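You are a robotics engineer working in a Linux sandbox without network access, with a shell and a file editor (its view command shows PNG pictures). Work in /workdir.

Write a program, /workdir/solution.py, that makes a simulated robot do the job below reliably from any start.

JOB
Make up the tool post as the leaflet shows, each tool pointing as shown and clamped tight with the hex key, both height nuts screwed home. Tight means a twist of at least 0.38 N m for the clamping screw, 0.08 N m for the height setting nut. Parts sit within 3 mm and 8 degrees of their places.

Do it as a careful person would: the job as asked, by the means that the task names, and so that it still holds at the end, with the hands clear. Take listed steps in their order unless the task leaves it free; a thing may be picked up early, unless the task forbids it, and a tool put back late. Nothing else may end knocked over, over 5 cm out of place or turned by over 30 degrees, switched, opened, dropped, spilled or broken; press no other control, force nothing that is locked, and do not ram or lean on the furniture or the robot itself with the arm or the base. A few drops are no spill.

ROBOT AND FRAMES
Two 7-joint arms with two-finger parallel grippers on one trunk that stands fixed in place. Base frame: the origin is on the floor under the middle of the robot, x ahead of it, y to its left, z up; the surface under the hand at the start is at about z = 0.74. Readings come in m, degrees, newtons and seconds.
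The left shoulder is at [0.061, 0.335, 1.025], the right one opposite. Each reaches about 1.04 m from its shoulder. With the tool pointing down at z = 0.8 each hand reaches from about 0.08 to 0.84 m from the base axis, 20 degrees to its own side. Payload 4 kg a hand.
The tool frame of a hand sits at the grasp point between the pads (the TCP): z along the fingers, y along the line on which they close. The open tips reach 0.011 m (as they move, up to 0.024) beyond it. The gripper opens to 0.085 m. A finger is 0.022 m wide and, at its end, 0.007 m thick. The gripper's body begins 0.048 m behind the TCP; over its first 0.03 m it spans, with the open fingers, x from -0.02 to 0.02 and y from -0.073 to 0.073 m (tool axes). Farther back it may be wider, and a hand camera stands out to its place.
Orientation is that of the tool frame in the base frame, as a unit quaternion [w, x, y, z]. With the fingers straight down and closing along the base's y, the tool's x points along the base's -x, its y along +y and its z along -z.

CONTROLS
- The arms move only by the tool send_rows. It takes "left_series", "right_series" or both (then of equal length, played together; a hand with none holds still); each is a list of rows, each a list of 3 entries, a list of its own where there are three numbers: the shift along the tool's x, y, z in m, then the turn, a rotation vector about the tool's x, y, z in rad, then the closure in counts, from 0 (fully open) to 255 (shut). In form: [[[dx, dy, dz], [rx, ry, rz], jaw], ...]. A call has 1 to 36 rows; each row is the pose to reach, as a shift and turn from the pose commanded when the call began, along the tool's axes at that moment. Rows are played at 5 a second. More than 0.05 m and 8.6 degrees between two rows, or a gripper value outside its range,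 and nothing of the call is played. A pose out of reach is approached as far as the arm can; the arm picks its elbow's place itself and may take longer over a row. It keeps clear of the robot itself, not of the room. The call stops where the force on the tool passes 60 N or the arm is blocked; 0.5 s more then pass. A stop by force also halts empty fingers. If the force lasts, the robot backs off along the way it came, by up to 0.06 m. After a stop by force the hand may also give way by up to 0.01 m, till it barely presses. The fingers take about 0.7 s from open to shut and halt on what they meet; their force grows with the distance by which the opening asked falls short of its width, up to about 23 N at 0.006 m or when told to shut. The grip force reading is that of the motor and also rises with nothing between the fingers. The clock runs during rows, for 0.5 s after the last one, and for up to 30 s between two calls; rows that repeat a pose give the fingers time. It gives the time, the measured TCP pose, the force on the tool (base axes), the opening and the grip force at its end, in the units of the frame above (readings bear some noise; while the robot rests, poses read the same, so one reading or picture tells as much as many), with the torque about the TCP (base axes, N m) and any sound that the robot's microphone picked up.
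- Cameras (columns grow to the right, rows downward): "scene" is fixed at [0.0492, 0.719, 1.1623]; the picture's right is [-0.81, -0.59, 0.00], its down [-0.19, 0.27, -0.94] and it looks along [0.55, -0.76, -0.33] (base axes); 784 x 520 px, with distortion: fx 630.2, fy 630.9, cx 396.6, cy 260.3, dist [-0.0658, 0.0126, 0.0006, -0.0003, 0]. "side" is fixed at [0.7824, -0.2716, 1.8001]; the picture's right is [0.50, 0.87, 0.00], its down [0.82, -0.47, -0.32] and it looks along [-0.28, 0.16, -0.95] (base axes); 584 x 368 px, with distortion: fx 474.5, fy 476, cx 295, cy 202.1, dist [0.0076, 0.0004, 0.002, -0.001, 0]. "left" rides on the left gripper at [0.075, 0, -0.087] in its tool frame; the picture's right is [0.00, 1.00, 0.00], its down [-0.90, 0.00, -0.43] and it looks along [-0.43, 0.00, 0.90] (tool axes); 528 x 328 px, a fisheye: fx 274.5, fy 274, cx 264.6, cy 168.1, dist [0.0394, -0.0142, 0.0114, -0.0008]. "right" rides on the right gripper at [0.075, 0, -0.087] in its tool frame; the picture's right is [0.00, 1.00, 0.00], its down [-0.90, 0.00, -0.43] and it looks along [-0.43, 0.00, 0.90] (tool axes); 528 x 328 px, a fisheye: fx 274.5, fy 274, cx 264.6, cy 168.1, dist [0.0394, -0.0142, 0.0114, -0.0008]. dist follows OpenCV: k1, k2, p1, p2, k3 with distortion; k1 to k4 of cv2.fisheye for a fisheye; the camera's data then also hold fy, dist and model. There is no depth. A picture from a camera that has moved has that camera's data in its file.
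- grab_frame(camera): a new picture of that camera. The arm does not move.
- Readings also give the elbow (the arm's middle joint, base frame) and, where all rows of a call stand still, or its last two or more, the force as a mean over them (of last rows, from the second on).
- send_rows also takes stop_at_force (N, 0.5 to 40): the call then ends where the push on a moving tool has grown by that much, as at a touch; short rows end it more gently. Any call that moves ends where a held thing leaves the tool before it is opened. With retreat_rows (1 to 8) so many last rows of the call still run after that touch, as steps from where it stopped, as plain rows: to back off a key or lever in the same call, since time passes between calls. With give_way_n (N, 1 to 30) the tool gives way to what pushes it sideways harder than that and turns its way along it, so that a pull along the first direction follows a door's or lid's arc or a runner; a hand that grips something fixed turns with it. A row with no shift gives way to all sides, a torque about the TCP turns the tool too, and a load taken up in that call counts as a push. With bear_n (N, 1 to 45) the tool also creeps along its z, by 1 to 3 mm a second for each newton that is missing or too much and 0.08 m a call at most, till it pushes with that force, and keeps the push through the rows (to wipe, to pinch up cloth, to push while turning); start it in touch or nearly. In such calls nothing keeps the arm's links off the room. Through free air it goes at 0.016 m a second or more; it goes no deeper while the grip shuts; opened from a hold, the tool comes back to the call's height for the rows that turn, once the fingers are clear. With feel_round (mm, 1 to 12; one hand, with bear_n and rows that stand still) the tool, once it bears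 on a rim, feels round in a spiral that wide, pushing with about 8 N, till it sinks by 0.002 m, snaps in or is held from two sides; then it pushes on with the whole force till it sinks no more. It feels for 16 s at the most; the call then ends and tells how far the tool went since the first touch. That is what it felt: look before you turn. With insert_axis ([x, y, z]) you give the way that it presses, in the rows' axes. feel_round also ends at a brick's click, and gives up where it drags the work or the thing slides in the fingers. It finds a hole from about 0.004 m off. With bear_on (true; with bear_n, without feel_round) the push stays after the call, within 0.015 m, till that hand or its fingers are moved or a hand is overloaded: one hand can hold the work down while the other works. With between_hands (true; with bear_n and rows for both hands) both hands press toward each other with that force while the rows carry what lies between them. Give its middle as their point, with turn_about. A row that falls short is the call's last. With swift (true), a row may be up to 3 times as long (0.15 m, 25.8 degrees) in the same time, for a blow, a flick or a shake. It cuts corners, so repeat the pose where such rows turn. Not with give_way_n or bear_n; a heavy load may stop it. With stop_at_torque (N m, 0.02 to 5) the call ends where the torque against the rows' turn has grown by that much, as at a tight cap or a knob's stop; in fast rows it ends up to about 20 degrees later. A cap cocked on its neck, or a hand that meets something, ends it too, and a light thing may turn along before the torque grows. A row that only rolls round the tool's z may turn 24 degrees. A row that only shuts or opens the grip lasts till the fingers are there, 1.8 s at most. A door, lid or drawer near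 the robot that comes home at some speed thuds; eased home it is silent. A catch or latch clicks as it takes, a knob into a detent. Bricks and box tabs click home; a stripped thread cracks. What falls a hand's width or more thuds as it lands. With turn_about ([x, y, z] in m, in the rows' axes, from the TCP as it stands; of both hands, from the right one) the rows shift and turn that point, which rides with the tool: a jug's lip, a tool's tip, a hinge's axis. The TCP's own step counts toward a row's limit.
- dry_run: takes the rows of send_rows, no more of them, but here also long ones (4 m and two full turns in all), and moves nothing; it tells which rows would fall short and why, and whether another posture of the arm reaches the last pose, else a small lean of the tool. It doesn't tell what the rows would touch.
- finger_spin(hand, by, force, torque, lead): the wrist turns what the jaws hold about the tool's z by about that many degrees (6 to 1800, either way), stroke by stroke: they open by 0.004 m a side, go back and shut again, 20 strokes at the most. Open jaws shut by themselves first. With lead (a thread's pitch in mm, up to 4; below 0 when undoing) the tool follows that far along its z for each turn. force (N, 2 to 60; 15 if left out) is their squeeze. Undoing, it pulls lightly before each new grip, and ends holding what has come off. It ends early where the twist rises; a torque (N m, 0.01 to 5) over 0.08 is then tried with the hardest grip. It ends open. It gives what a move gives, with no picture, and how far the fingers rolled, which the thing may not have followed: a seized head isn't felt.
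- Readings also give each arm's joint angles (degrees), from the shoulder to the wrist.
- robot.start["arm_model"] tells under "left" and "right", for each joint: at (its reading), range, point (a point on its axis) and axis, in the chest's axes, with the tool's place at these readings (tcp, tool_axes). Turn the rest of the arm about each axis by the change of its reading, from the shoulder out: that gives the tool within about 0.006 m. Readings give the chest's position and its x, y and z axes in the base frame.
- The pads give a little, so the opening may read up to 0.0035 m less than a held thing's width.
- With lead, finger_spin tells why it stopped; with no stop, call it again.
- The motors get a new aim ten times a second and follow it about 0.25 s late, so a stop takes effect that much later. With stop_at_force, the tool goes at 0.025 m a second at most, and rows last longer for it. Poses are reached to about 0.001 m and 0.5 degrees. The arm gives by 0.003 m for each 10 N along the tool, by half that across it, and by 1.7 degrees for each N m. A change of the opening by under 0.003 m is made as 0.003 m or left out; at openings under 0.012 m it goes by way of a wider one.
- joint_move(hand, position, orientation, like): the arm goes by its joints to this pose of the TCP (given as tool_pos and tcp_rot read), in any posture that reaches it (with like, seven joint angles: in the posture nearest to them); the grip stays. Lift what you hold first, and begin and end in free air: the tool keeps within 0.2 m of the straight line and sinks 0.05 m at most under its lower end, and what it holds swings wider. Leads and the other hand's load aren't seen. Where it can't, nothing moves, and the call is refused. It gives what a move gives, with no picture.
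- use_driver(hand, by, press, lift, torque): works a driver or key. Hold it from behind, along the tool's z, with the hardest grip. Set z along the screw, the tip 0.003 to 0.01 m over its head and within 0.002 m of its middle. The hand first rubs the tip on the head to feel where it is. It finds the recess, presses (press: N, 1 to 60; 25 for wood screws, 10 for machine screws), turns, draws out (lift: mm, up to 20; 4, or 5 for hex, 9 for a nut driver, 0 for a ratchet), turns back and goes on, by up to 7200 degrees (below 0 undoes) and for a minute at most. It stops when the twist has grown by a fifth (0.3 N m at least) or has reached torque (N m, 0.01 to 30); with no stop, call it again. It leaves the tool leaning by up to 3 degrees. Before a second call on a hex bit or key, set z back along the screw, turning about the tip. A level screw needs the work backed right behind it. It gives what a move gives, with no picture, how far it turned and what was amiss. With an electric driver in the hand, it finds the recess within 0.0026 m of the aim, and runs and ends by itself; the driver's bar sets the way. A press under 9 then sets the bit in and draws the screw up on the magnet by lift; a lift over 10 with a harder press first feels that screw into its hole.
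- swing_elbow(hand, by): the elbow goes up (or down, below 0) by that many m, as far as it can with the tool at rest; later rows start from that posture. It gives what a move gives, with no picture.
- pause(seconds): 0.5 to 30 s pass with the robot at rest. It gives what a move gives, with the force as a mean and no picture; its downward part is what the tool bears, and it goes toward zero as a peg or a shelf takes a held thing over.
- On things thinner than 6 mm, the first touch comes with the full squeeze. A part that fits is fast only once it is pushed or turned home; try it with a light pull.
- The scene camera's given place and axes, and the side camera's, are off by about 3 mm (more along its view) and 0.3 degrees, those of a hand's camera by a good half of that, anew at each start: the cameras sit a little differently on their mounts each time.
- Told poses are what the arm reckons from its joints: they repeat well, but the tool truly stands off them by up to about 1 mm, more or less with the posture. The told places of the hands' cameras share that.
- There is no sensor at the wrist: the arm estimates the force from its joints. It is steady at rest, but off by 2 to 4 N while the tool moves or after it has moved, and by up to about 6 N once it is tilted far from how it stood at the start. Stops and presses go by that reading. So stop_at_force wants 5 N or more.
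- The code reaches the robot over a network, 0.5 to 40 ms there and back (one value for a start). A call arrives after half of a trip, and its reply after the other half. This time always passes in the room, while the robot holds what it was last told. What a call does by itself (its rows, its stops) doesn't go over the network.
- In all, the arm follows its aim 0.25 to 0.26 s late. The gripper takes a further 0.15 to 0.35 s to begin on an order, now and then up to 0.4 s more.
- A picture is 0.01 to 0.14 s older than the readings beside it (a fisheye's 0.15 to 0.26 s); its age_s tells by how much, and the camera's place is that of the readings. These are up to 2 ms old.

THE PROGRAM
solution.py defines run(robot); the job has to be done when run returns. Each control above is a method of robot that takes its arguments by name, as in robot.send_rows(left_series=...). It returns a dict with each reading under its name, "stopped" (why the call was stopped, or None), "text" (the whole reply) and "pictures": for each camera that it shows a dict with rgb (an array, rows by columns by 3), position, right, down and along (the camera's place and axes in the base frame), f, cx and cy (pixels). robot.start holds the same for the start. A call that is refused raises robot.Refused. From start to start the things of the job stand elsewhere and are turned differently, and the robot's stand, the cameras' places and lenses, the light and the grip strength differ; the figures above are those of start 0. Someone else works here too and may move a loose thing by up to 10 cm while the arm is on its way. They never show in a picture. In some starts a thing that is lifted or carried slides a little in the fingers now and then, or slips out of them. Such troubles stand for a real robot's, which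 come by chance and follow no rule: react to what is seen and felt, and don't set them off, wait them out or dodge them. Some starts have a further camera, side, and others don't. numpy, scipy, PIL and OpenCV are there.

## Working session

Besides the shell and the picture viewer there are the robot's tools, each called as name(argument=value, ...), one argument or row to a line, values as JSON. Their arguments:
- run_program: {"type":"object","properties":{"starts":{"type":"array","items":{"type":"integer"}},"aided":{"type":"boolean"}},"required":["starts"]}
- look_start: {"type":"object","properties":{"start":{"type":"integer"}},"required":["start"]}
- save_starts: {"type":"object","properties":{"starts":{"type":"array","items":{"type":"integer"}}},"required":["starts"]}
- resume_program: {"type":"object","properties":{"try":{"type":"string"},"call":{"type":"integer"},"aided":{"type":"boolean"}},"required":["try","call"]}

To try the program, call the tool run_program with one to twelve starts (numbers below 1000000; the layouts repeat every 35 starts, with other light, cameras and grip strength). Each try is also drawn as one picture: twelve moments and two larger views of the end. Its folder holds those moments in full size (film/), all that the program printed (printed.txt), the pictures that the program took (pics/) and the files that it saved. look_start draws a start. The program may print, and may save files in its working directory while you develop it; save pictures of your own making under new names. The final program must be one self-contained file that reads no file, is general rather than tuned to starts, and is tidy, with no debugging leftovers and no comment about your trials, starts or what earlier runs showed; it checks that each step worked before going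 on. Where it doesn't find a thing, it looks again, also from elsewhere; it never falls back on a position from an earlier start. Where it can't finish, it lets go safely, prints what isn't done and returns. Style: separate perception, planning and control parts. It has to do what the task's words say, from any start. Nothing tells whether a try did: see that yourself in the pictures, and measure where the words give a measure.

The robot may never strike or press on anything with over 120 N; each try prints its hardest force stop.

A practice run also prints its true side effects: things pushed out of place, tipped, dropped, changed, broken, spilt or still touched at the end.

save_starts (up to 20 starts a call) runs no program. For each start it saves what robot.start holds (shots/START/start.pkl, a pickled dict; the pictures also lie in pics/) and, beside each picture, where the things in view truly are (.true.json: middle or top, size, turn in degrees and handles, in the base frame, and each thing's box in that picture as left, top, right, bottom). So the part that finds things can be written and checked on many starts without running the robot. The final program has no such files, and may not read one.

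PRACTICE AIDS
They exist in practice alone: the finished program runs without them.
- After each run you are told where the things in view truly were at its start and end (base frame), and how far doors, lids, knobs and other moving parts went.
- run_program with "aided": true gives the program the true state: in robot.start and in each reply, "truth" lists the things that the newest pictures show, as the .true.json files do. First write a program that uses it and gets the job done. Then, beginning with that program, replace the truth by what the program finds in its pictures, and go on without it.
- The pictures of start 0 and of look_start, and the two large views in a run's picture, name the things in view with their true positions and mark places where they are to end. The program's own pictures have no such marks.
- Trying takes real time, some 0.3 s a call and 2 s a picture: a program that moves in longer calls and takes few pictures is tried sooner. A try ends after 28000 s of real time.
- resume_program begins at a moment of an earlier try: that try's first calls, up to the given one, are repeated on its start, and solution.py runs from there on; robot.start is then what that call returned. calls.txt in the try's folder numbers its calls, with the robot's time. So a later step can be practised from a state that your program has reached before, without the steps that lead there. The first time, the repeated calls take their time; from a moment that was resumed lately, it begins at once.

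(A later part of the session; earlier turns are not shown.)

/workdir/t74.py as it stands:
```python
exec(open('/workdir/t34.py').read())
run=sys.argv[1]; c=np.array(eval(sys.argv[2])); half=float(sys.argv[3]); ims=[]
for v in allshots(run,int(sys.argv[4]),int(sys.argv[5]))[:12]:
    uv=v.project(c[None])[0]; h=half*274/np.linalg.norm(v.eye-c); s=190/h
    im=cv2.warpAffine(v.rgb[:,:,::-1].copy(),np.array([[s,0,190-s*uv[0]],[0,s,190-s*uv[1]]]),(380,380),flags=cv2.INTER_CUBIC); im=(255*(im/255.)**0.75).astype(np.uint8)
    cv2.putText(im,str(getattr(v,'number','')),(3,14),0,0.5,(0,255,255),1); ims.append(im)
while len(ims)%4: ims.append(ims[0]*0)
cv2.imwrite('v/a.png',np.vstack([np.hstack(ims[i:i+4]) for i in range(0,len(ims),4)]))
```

View /workdir/v/a.png

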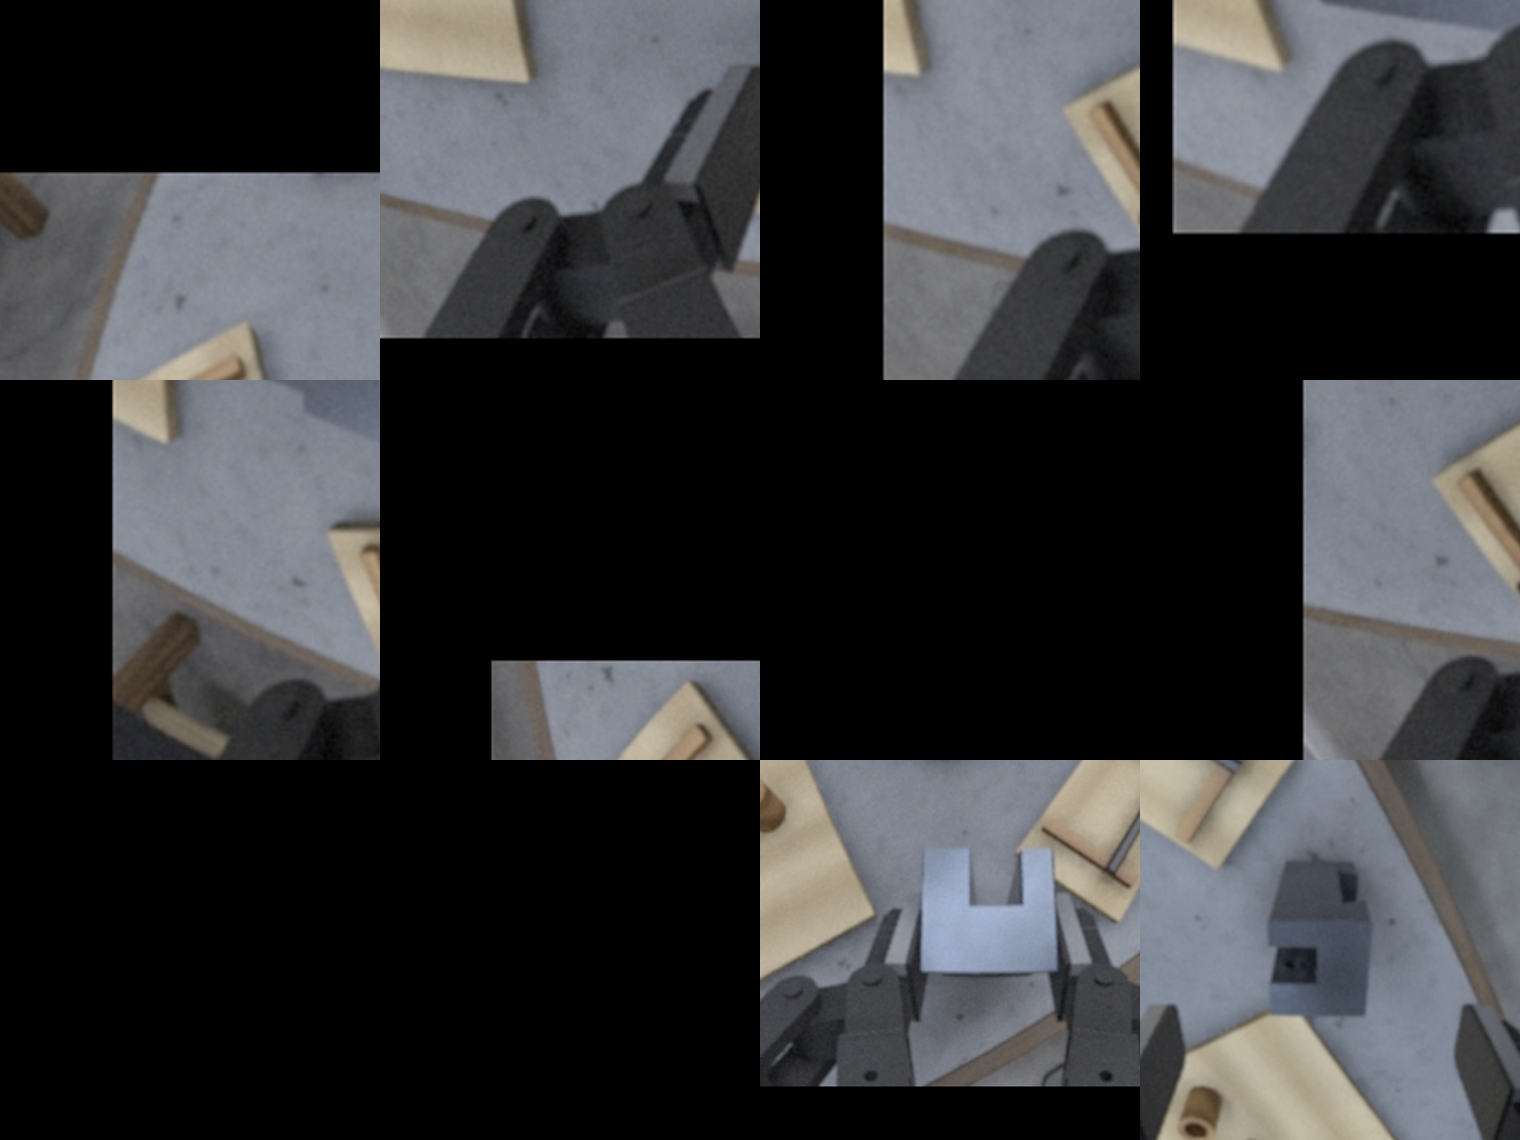

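```bash
cd /workdir && sed -n 140,360p src/30_parts.py; cat src/27_relief.py
```

```text
def downhill(tool):
    """The steepest way down in the plane of the pads."""
    return unit(tool[2, 1] * tool[:3, 1] - Z)


def gauge_slide(part, tool, grasp, grip, views, others):
    """The likeliest fit of a held part that has slid down between the pads, or swung about them."""
    fits = []
    for drop, turn in itertools.product((0, 3, 6, 9), (0, -6, 6, -13, 13, -22, 22)):
        slid = shifted(turned(grip, rot(Y, turn), apply(grip, grasp.point)), drop * MM * downhill(tool) @ tool[:3, :3])
        fits.append(gauge_grip(part, tool, grasp, slid, views, others, (0.5, 0.7, 1.2), 2))
        fits[-1].match -= 0.004 * abs(turn)
    return max(fits, key=lambda fit: fit.match)


def find_head(view, T):
    """The middle of the top of a screw that stands about at the pose T; None if the view does not show it."""
    top = Body(SCREW_TOP, T)
    refit(top, [view], (1.5, 1.5, 0.01), 0.01, (), (5, 3, 2, 1.5), slack=0.01)
    return apply(top.T, 0.028 * Z) if top.match > 0.5 else None


def find_turn(view, T):
    """By how much the head of a spindle is turned from the pose T; 30 degrees, the most, if the view does not show it."""
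    tops = [Body(SPINDLE_TOP, T @ pose(rotation=rot(Z, yaw))) for yaw in (-20, 0, 20)]
    for top in tops:
        refit(top, [view], (1.5, 1.5, 0.01), (0.01, 0.01, 12), (), (5, 3, 2, 1.5))
    best = max(tops, key=lambda top: top.match)
    note('turn', wrap(6 * heading((inverse(T) @ best.T)[:3, 0])) / 6, best.match)
    return wrap(6 * heading((inverse(T) @ best.T)[:3, 0])) / 6 if best.match > 0.45 else 30


def find_key_tip(views, guess):
    """Where the key's dark end stands out beyond the pads, in the tool frame and level with the guess; or None."""
    corners = np.array([(1.73, -3, -12), (1.73, -3, 0), (3.46, 0, 0), (1.73, 3, 0), (1.73, 3, -12)]) * MM
    rim = np.linspace(corners[:-1], corners[1:], 10, axis=1)[:, 1:-1]
    pads = np.linspace([(11, -4.1, 8), (11, 4.1, 8)], [(11, -4.1, 22), (11, 4.1, 22)], 8, axis=1) * MM
    outward = np.array([-Y, level(-30), level(30), Y, -Y, Y])[:, None] * 0.6 * MM
    tips = guess + grid_points((-0.004, 0.004), (-0.0025, 0.0025), 0.1 * MM, 0).reshape(-1, 1, 1, 3)
    points, scores = np.concatenate([tips + rim, tips * Y + pads], 1), 0
    for view in views:
        outer, inner = (view.sample(view.tint, view.project(apply(view.tool, points + s * outward)).reshape(len(tips), -1, 2))
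                        for s in BOTH)
        scores = scores + (outer - inner)[..., 0].clip(-0.5, 0.8).reshape(points.shape[:3]).mean(2) / len(views)
    best = scores.sum(1).argmax()
    note('tip', tips[best, 0, 0] / MM, scores[best])
    return tips[best, 0, 0] if scores[best, 1:3].mean() > 0.2 else None


def agreement(body, views, others=()):
    """The share of a body's edges that the pictures show, and their length in millimetres beyond chance."""
    traces = [Trace(body, view, 2, others) for view in views]
    fresh = [view.fresh[tuple(np.round(t.pixels).astype(int).T[::-1])] for view, t in zip(views, traces)]
    total = sum(t.length @ f for t, f in zip(traces, fresh))
    if total < 20:
        return 0.0, 0.0
    share = sum(t.match() * f @ t.length for t, f in zip(traces, fresh)) / total
    return share, (share - 0.3) * np.mean([f.sum() for f in fresh]) * body.shape.step / MM


def tint_of(body, views, others=()):
    """The tint of a body's surface in each view that shows it."""
    tints = []
    for view in views:
        points = apply(body.T, body.shape.skin)
        points = points[view.contains(view.project(points))]
        points = points[~view.hidden(points, [body, *others])]
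        if len(points) > 3:
            tints.append(np.median(view.sample(view.tint, view.project(points)[None])[0], 0))
    return np.array(tints).reshape(-1, 2)


def overlap(a, b):
    """How deep two bodies reach into each other; below zero, the gap between them."""
    if np.linalg.norm(a.middle - b.middle) > a.shape.radius + b.shape.radius + 0.005:
        return -0.005
    points = apply(inverse(b.T) @ a.T, a.shape.bulk)
    depth = -b.shape.depth(points)
    for hole in b.shape.holes:
        depth = np.minimum(depth, hole.depth(points))
    return depth.max()


def borne(body, others, bench, play):
    """Whether a body rests on something and reaches into nothing, give or take the play."""
    deepest = max(bench - apply(body.T, body.shape.corners)[:, 2].min(), *[overlap(body, other) for other in others])
    return abs(deepest) < play


def find_fixture(relief, views, shape, cells, yaws, others=()):
    """A thing that stands flat on the bench at one of the cells; None if there is none."""
    bodies = []
    for T, _ in search(relief, shape, Stance(floors=[0]), cells, 3, yaws):
        bodies.append(Body(shape, pose(np.r_[T[:2, 3], relief.bench], rot(Z, heading(T[:3, 0])))))
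        refit(bodies[-1], best_views(views, bodies[-1], 5, others), (3, 3, 0.3), (0, 0, 2), others)
    best = max(bodies, key=lambda body: body.match, default=None)
    return best if best and best.match > 0.35 else None


def insert_shows(tool, views, others):
    """Above zero if the views show a golden spot where this pose of a tool has its insert, below zero if they don't."""
    vote = 0.0
    for view in views:
        points = apply(tool.T, INSERT)
        points = points[view.contains(view.project(points))]
        points = points[~view.hidden(points, [tool, *others])]
        if len(points) > 2:
            gold = view.sample(view.warm_spots, view.project(points)[None])[0]
            vote += len(points) / len(INSERT) * (2 * np.clip(gold / 0.25, 0, 1).mean() - 1)
    return vote


def settle_tool(tool, views, others):
    """Tell which end of a tool is the point and which face bears the gold insert."""
    variants = []
    for flip, roll in itertools.product((0, 180), (0, 90, 180, 270)):
        T = tool.T @ turned(np.eye(4), rot(Z, flip) @ rot(X, roll), TOOL.middle)
        slid = [Body(TOOL_TIPS, T @ pose(x * MM * X)) for x in np.arange(-12, 13, 1.5)]
        variant = Part(TOOLS, max(slid, key=lambda tips: agreement(tips, views[:3], others)[0]).T)
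        refit(variant, views, 1.5, 2, others, (3, 1.5))
        worth = variant.match + agreement(Body(TOOL_TIPS, variant.T), views, others)[0]
        variants.append((worth + 0.3 * np.clip(insert_shows(variant, views, others), -1.5, 1.5), variant))
    tool.T = max(variants, key=lambda item: item[0])[1].T


def explain(kinds, relief, views, cells, others):
    """The part that best explains what is seen above a patch of cells, or None."""
    best = None
    for slanted in (False, True):
        for kind in kinds:
            for stance in (s for s in kind.stances if s.leaning == slanted):
                most = 1 if stance.period < 100 else 4 if kind.tints is SILVER and not slanted else 2
                for T, _ in search(relief, kind.shape, stance, cells, most,
                                   possible=lambda T: borne(Body(kind.shape, T), others, relief.bench, 0.0035)):
                    part = Part(kind, T)
                    shown = best_views(views, part, 5, others)
                    refit(part, shown, stance.shift_mm, stance.turn_degrees, others)
                    part.worth = part.evidence * part.match * (0.8 if slanted else 1)
                    if (part.match > 0.42 and (best is None or part.worth > best.worth)
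                            and borne(part, others, relief.bench, 0.003) and kind.tinted(tint_of(part, shown, others))):
                        best = part
        if best and best.match > (0.55 if best.kind.tints is SILVER else 0.7):
            break
    if best and best.kind is TOOLS:
        settle_tool(best, best_views(views, best, 6, others), others)
    return best


def sockets_of(body):
    """The sockets of a board: the kind of part that each takes, and the pose of that part in it."""
    return [(SPINDLES if bore > 10 else SCREWS, body.T @ pose(np.array([SOCKET_X, side * y, SOCKET_FLOOR]) * MM))
            for side, shape in BOARDS.items() if body.shape is shape for y, _, _, bore in SOCKETS]


def socketed(T, bodies):
    """Whether a part at this pose stands in a socket of one of the bodies."""
    return any(np.linalg.norm((T - socket)[:2, 3]) < 0.004 for body in bodies for _, socket in sockets_of(body))


def in_sockets(board, views, others):
    """The parts that stand in the sockets of a board."""
    for kind, T in sockets_of(board):
        parts = [Part(kind, T @ pose(rotation=rot(Z, yaw))) for yaw in ((0,) if kind.round else (0, 15, 30, 45))]
        shown = [] if any(overlap(parts[0], o) > 0.002 for o in others) else best_views(views, parts[0], 5, others)
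        for part in parts:
            refit(part, shown, (0.7, 0.7, 0.3), (0.5, 0.5, 8), others)
        part = max(parts, key=lambda p: p.match)
        if part.match > 0.45 and kind.tinted(tint_of(part, shown, others)):
            yield part


def find_parts(wanted, views, known, bench, low, high, areas=(), tops=()):
    """Find so many parts of each kind, the large ones first; they may lie on slabs or on the shapes of `tops`."""
    for view in views:
        view.discount([])
    found = [part for board in known for part in in_sockets(board, views, known)
             if wanted.get(part.kind) and between(part.middle, low, high)]
    for group, radius in (((HOLDERS, TOOLS, KEYS), 0.06), ((PLUNGERS,), 0.016), ((NUTS, SPINDLES, SCREWS), 0.02)):
        counts = {kind: wanted.get(kind, 0) - sum(p.kind is kind for p in found) for kind in group}
        counts = {kind: count for kind, count in counts.items() if count > 0}
        if counts:
            for view in views:
                view.discount([*known, *found], areas, tops)
            found += find_group(counts, radius, Relief(views, bench, low, high, 20), views, [*known, *found], tops)
    for view in views:
        view.discount([])
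    return found


def find_group(counts, radius, relief, views, known, tops):
    """Find parts of kinds that look alike, in patches of that radius, from the busiest on."""
    kinds, parts = list(counts), []
    cells = relief.cells(sorted({h for kind in kinds for h in kind.heights}), kinds[0].tints, BUSY, round(radius / 0.003))
    cells = cells[outside(cells, [body for body in known if body.shape not in SLABS and not tops])]
    for _ in range(2 * sum(counts.values()) + 8):
        if not len(cells) or all(sum(p.kind is k and p.match > 0.5 for p in parts) >= counts[k] for k in kinds):
            break
        weights = relief.busy_at(cells)
        crowd = cKDTree(cells).query_ball_point(cells, radius / 3)
        distance = np.linalg.norm(cells - cells[np.argmax([weights[near].sum() for near in crowd])], axis=1)
        part = explain(kinds, relief, views, cells[distance < radius], [*known, *parts])
        keep = distance > radius / 2
        if part:
            parts.append(part)
            keep = (distance > radius / 10) & outside(cells, [part], radius / 3)
        cells = cells[keep]
    parts.sort(key=lambda part: -part.worth)
    return [part for kind in kinds for part in [p for p in parts if p.kind is kind][:counts[kind]]]


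def outside(cells, bodies, margin=0.004):
    """Which cells of the bench lie clear of the bodies, as seen from above."""
    clear = np.ones(len(cells), bool)
    for body in bodies:
        clear &= cKDTree(apply(body.T, body.shape.skin)[:, :2]).query(cells[:, :2])[0] > margin
    return clear


class Relief:
    """What several views from above tell together, on a grid over the bench.

    `edges` holds for each storey the level edges on which the views agree (directions as double angles), `tint` their
    mean tint, and `busy` how much they disagree at the height of the bench and the boards: there something stands.
    """

    CELL, STOREY, SPAN = 1.25 * MM, 3 * MM, 260

    def __init__(self, views, bench, low, high, storeys=29):
        self.bench, self.origin = bench, np.array([low[0], low[1], bench])
        size = np.ceil((np.array(high[:2]) - low[:2]) / self.CELL).astype(int)
        edges, weights = np.zeros((storeys, *size, 2), np.float32), np.full((storeys, *size), 0.05, np.float32)
        self.tint = np.zeros((storeys, *(size + 1) // 2, 2), np.float32)    # on every other cell
        moments = {floor: np.zeros((*size, 4), np.float32) for floor in (0, round(BOARD_TOP * MM / self.STOREY))}
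        for view in (v for v in views if v.eye[2] > bench + 0.13):
            lines, tint, weight, detail = self._from_above(view)
            for storey in range(storeys):
                self._add(edges[storey], lines, view, storey)
                self._add(self.tint[storey], tint, view, storey, 2)
                self._add(weights[storey], weight, view, storey)
            for storey, total in moments.items():
                self._add(total, detail, view, storey)
        edges /= weights[..., None]
        self.tint /= weights[:, ::2, ::2, None]
        del weights
        self.edges = edges.view(np.complex64)[..., 0]
        self.soft = np.empty_like(self.edges)
        for storey, layer in enumerate(edges):
            self.soft[storey] = cv2.GaussianBlur(layer, (0, 0), 1.0).view(np.complex64)[..., 0]
        spreads = [cv2.blur((second - first ** 2 / (w + 1e-6)) / (w - ww / (w + 1e-6) + 0.05), (9, 9))
                   for w, first, second, ww in (np.moveaxis(m, -1, 0) for m in moments.values())]
        self.busy = np.sqrt(np.minimum(*spreads).clip(0))

    def _add(self, total, sheet, view, storey, stride=1):
        scale = (view.eye[2] - self.bench - storey * self.STOREY) / self.SPAN / self.CELL / stride
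        offset = (view.eye - self.origin)[:2] / self.CELL / stride - scale * self.SPAN
        (x0, y0), (x1, y1) = np.clip([offset, offset + 2 * scale * self.SPAN], 0, total.shape[:2]).astype(int)
        if x1 > x0 and y1 > y0:
            matrix = np.array([[scale, 0, offset[1] - y0], [0, scale, offset[0] - x0]])
            total[x0:x1, y0:y1] += cv2.warpAffine(sheet, matrix, (y1 - y0, x1 - x0))

    def _from_above(self, view):
        """The picture as if taken straight down, as weighted edges, weighted tint, the weight, and fine detail."""
        rays = grid_points(*[(-self.SPAN, self.SPAN + 1)] * 2, 1, -self.SPAN) / self.SPAN
        points = view.eye + rays * (view.eye[2] - self.bench)
        pixels, some = view.project(points), points[5::10, 5::10]
        covered = view.hidden(some.reshape(-1, 3)).reshape(some.shape[:2]).astype(np.uint8)
        free = view.contains(pixels) & (cv2.resize(cv2.dilate(covered, np.ones((3, 3))), pixels.shape[:2]) == 0)
        flat, tint = view.sample(view.smooth, pixels), view.sample(view.tint, pixels)
        fresh = free * view.sample(view.fresh, pixels)
        gx, gy = (cv2.Sobel(flat, cv2.CV_32F, *order, scale=0.25) for order in ((0, 1), (1, 0)))
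        double = -((gx + 1j * gy) ** 2).sum(2) / (flat.mean(2) + 20)
        peak = cv2.dilate(abs(double), np.ones((5, 5)))
        double *= fresh * abs(double) / (peak + 1e-6) / (peak + 8 * view.faint ** 2)
        steep = (-unit(rays)[..., 2] ** 3).astype(np.float32)
        weight = free * steep ** 2
        lines = np.dstack([double.real, double.imag]) * weight[..., None]
        lines = cv2.GaussianBlur(lines, (0, 0), 0.8) - cv2.GaussianBlur(lines, (0, 0), 3)    # soft shadows drop out
        shades = cv2.GaussianBlur(tint * weight[..., None], (0, 0), 1.3)
        fresh = cv2.erode(fresh, np.ones((3, 3)))
        fine, broad = (cv2.GaussianBlur(tint[..., 0] * fresh, (0, 0), s) / (cv2.GaussianBlur(fresh, (0, 0), s) + 1e-4)
                       for s in (1.0, 4.5))
        detail, w = fine - broad, fresh * steep
        return lines, shades, weight, np.dstack([w, w * detail, w * detail ** 2, w * w])

    def cells(self, heights, tints, busy, reach=7):
        """Points of the bench above which there is such a tint at one of the heights, and something stands near."""
        fits = np.any([in_range(self.tint[round(h * MM / self.STOREY)], tints) for h in heights], 0)
        index = 2 * np.argwhere(fits & (cv2.dilate(self.busy, np.ones((reach, reach))) > busy)[::2, ::2])
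        return self.origin + np.c_[index * self.CELL, np.zeros(len(index))]

    def busy_at(self, cells):
        return self.busy.take(self._steps(cells - self.origin))

    def front_edge(self, before):
        """The x of the bench's front edge: the longest line across the grid before that x."""
        lines = self.edges[0, :round((before - self.origin[0]) / self.CELL)].real.mean(1)
        return self.origin[0] + self.CELL * np.argmin(lines)

    def _steps(self, points):
        _, nx, ny = self.edges.shape
        return np.round(points / [self.CELL, self.CELL, self.STOREY]).astype(int) @ [ny, 1, nx * ny]

    def scan(self, sketch, T, cells):
        """The score of a sketch, at the pose T moved to each of the cells."""
        points, directions = sketch.at(T)
        index = self._steps(cells - self.origin)[:, None] + self._steps(points)
        return (self.soft.take(index, mode='clip') @ directions).real

    def climb(self, sketch, T, shift_mm, turn_degrees):
        """The best pose near T, by an ever narrower random search, and its score."""
        random = np.random.default_rng(0)
        for width in np.geomspace(1, 0.15, 6):
            draws = random.normal(size=(160, 6)) * width * np.r_[np.array(shift_mm) * MM, np.radians(turn_degrees)]
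            draws[0] = 0
            middle = apply(T, sketch.middle)
            poses = np.tile(T, (len(draws), 1, 1))
            poses[:, :3, :3] = Rotation.from_rotvec(draws[:, 3:]).as_matrix() @ T[:3, :3]
            poses[:, :3, 3] = middle + draws[:, :3] - poses[:, :3, :3] @ sketch.middle
            points, directions = sketch.at(poses)
            points[..., 2] = points[..., 2].clip(self.bench)
            field = self.soft if width > 0.4 else self.edges
            scores = (field.take(self._steps(points - self.origin), mode='clip') * directions).sum(1).real
            T = poses[scores.argmax()]
        return T, scores.max()


def in_range(tint, tints):
    (darkest, brightest), (coldest, warmest) = tints
    return (darkest < tint[..., 0]) & (tint[..., 0] < brightest) & (coldest < tint[..., 1]) & (tint[..., 1] < warmest)


class Sketch:
    """The level edges of a shape as they are seen from above, in one of the ways it can lie."""

    def __init__(self, shape, rotation, most=90, below=np.inf):
        eyes = [(Z + lean * level(a)) @ rotation + shape.middle for a, lean in ((0, 0), *((a, 0.3) for a in (45, 135, 225, 315)))]
        walls = []
        for solid in (s for s in shape.solids if isinstance(s, Round)):
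            outline = solid.outline(eyes[0], shape.step)
            inward = (solid.middle - outline) * [1, 1, 0]
            walls += [outline, outline + 0.6 * inward + 0.92 * solid.radius * unit(rotation[2] * [1, 1, 0])]    # the gleam
        points = np.vstack([shape.edge_points, *walls])
        tangents = np.vstack([shape.edge_tangents, np.tile(Z, (len(points) - len(shape.edge_points), 1))])
        weights = np.mean([~shape.hides(points, eye) for eye in eyes], 0) * (1 - (tangents @ rotation[2]) ** 2)
        keep = np.flatnonzero((weights > 0.25) & (points @ rotation[2] < below))
        keep = keep[np.linspace(0, len(keep) - 1, min(most, len(keep))).astype(int)]
        self.points, self.tangents, self.weights = points[keep], tangents[keep], weights[keep] / weights[keep].sum()
        self.middle = shape.middle

    def at(self, T):
        back = np.swapaxes(T[..., :3, :3], -1, -2)
        tangents = self.tangents @ back
        doubles = np.exp(-2j * np.arctan2(tangents[..., 1], tangents[..., 0])) * self.weights
        return self.points @ back + T[..., None, :3, 3], doubles.astype(np.complex64)


def resting(shape, rotation, floor):
    """The pose of a shape so turned, with its middle over the origin and its lowest corner at the floor."""
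    return pose(np.r_[-(rotation @ shape.middle)[:2], floor - (shape.corners @ rotation[2]).min()], rotation)


class Stance:
    """A way to lie, up to the yaw: flat on one of some floors, or leaning at about such a slant."""

    def __init__(self, pitch=0, roll=0, period=360, floors=(0, BOARD_TOP), leaning=False):
        self.rotation, self.period = rot(Y, pitch) @ rot(X, roll), period
        self.floors, self.leaning = np.array(floors) * MM, leaning
        self.shift_mm, self.turn_degrees = ((2, 2, 2), (6, 6, 4)) if leaning else ((2, 2, 0.4), (0.5, 0.5, 4))


@functools.cache
def sketch_of(shape, stance):
    return Sketch(shape, stance.rotation, below=0.08 if shape is LEAFLET else np.inf)


def search(relief, shape, stance, cells, most, yaws=range(360), possible=lambda T: True):
    """The likeliest poses of a shape in a stance above the cells, with their scores."""
    sketch = sketch_of(shape, stance)
    size = np.linalg.norm((sketch.points - shape.middle) @ stance.rotation[:2].T, axis=1).max()
    yaws = yaws[:stance.period:max(1, round(math.degrees(3.5 * MM / size)))]
    found = []
    for floor in stance.floors:
        poses = [resting(shape, rot(Z, yaw) @ stance.rotation, floor) for yaw in yaws]
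        scores = np.array([relief.scan(sketch, T, cells) for T in poses])
        for _ in range(most):
            i, k = np.unravel_index(scores.argmax(), scores.shape)
            if scores[i, k] > 0.015:
                T, score = relief.climb(sketch, shifted(poses[i], cells[k]), stance.shift_mm, stance.turn_degrees)
                found += [(T, score)] * bool(possible(T))
            scores[np.ix_(abs(wrap(np.array(yaws) - yaws[i])) < 40, np.linalg.norm(cells - cells[k], axis=1) < 0.0035)] = 0
    return sorted(found, key=lambda item: -item[1])[:most]
```

```bash
cd /workdir && python3 t74.py 049_start14 "0.501,0.113,0.775" 0.08 357 376; sed -n 1,125p src/20_view.py
```

```text
# ======================================================================================================
# Perception
# ======================================================================================================

class Body:
    """A shape at a pose."""

    def __init__(self, shape, T):
        self.shape, self.T = shape, T

    @property
    def middle(self):
        return apply(self.T, self.shape.middle)

    def depth(self, points):
        return self.shape.depth(apply(inverse(self.T), points))

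    def hides(self, points, eye):
        back = inverse(self.T)
        return self.shape.hides(apply(back, points), apply(back, eye))


class View:
    """One picture with its camera. `mount` corrects the told pose of the camera, in the camera's own frame."""

    def __init__(self, picture, mount=np.eye(4), screens=()):
        self.rgb = np.asarray(picture['rgb'])
        self.size = np.array(self.rgb.shape[1::-1])
        self.told = pose(picture['position'], frame(picture['along'], picture['down']))
        self.T = self.told @ mount
        self.focal = np.array([picture['f'], picture.get('fy', picture['f'])], float)
        self.centre = np.array([picture['cx'], picture['cy']], float)
        self.dist = np.array(picture.get('dist', np.zeros(5)), float)
        self.fisheye = picture.get('model') == 'fisheye'
        self.screens = list(screens)
        self.fresh = np.ones(self.rgb.shape[:2], np.float32)     # 0 where an edge belongs to something known
        self.smooth = cv2.GaussianBlur(self.rgb.astype(np.float32), (0, 0), 0.7)
        grain = np.linalg.norm(np.diff(self.smooth, axis=1), axis=2) / np.sqrt(self.smooth[:, 1:].mean(2) + 20)
        self.faint = max(2.0 * float(np.median(grain)), 0.2)     # the contrast at which an edge counts half

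    @property
    def eye(self):
        return self.T[:3, 3]

    def project(self, points):
        c = (np.asarray(points, float) - self.eye) @ self.T[:3, :3]
        k = self.dist
        if self.fisheye:
            r = np.hypot(c[..., 0], c[..., 1]) + 1e-12
            t = np.minimum(np.arctan2(r, c[..., 2]), 1.5)
            t2 = t * t
            xy = c[..., :2] * (t * (1 + t2 * (k[0] + t2 * (k[1] + t2 * (k[2] + t2 * k[3])))) / r)[..., None]
        else:
            depth = np.maximum(c[..., 2], 1e-3)
            x, y = np.clip(c[..., 0] / depth, -1.3, 1.3), np.clip(c[..., 1] / depth, -1.3, 1.3)
            r2 = x * x + y * y
            g = 1 + r2 * (k[0] + r2 * (k[1] + r2 * k[4]))
            xy = np.stack([x * g + 2 * k[2] * x * y + k[3] * (r2 + 2 * x * x),
                           y * g + k[2] * (r2 + 2 * y * y) + 2 * k[3] * x * y], -1)
        return xy * self.focal + self.centre

    def linearise(self, points):
        """Pixels of the points, and their change with a move of the points (... x 2 x 3)."""
        pixels = self.project(points)
        moved = self.project(np.asarray(points)[..., None, :] + 1e-5 * np.eye(3))
        return pixels, np.swapaxes(moved - pixels[..., None, :], -1, -2) / 1e-5

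    def contains(self, pixels, margin=4):
        return ((pixels > margin) & (pixels < self.size - 1 - margin)).all(-1)

    def tint(self):
        """Brightness and warmth of each pixel, as logarithms, with the grey bench at zero."""
        logs = np.log(self.smooth + 5)
        tint = np.dstack([logs.mean(2), logs[..., 0] - logs[..., 2]])
        upper = tint[:int(0.65 * len(tint)):3, ::3].reshape(-1, 2)
        upper = upper[upper[:, 0] > np.median(upper[:, 0]) - 0.6]
        return tint - np.median(upper[abs(upper[:, 1] - np.percentile(upper[:, 1], 30)) < 0.12], 0).astype(np.float32)

    def warm_spots(self):
        """By how much small spots are warmer than what lies round them."""
        return cv2.dilate(cv2.morphologyEx(self.tint[..., 1], cv2.MORPH_TOPHAT, np.ones((17, 17))), np.ones((2, 2)))

    def sample(self, image, pixels):
        p = np.asarray(pixels, np.float32)
        return cv2.remap(image, p[..., 0], p[..., 1], cv2.INTER_LINEAR, borderMode=cv2.BORDER_REPLICATE)

    def discount(self, bodies, areas=(), tops=()):
        """Mark known bodies and areas, given by their corners, as telling nothing new.

        Of flat slabs, and of the shapes whose `tops` are to be searched, only the edges are marked.
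        """
        self.fresh[:] = 1
        rims = [(corners, True) for corners in areas]
        for body in bodies:
            if body.shape in tops:
                for pixel in Trace(body, self, 1).pixels.round().astype(int).tolist():
                    cv2.circle(self.fresh, pixel, 3, 0, -1)
                continue
            slab = body.shape in SLABS
            if slab:
                corners = apply(body.T, body.shape.solids[0].corners)
                rims += [(corners[face], False) for face in ([0, 2, 6, 4], [1, 3, 7, 5])]
            if body.shape is not REST and self.contains(self.project(body.middle), -150):
                for solid in body.shape.solids[slab:]:
                    outline = cv2.convexHull(self.project(apply(body.T, solid.corners)).astype(np.float32), returnPoints=False)
                    rims.append((apply(body.T, solid.corners[outline[:, 0]]), True))
        for corners, filled in rims:
            rim = np.linspace(corners, np.roll(corners, -1, 0), 40, axis=1).reshape(-1, 3)
            pixels = [np.round(self.project(rim) * 16).astype(np.int32)]
            cv2.polylines(self.fresh, pixels, True, 0, 4, shift=4)
            if filled:
                cv2.fillPoly(self.fresh, pixels, 0, shift=4)

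    def hidden(self, points, others=()):
        """Which points the hand or other things hide."""
        hidden = np.zeros(len(points), bool)
        if len(points):
            rays = unit(points - self.eye)
            for body in [*self.screens, *others]:
                to_body = body.middle - self.eye
                near = ~hidden & (np.linalg.norm(np.cross(rays, to_body), axis=1) < body.shape.radius)
                if near.any():
                    hidden[near] = body.hides(points[near], self.eye)
```

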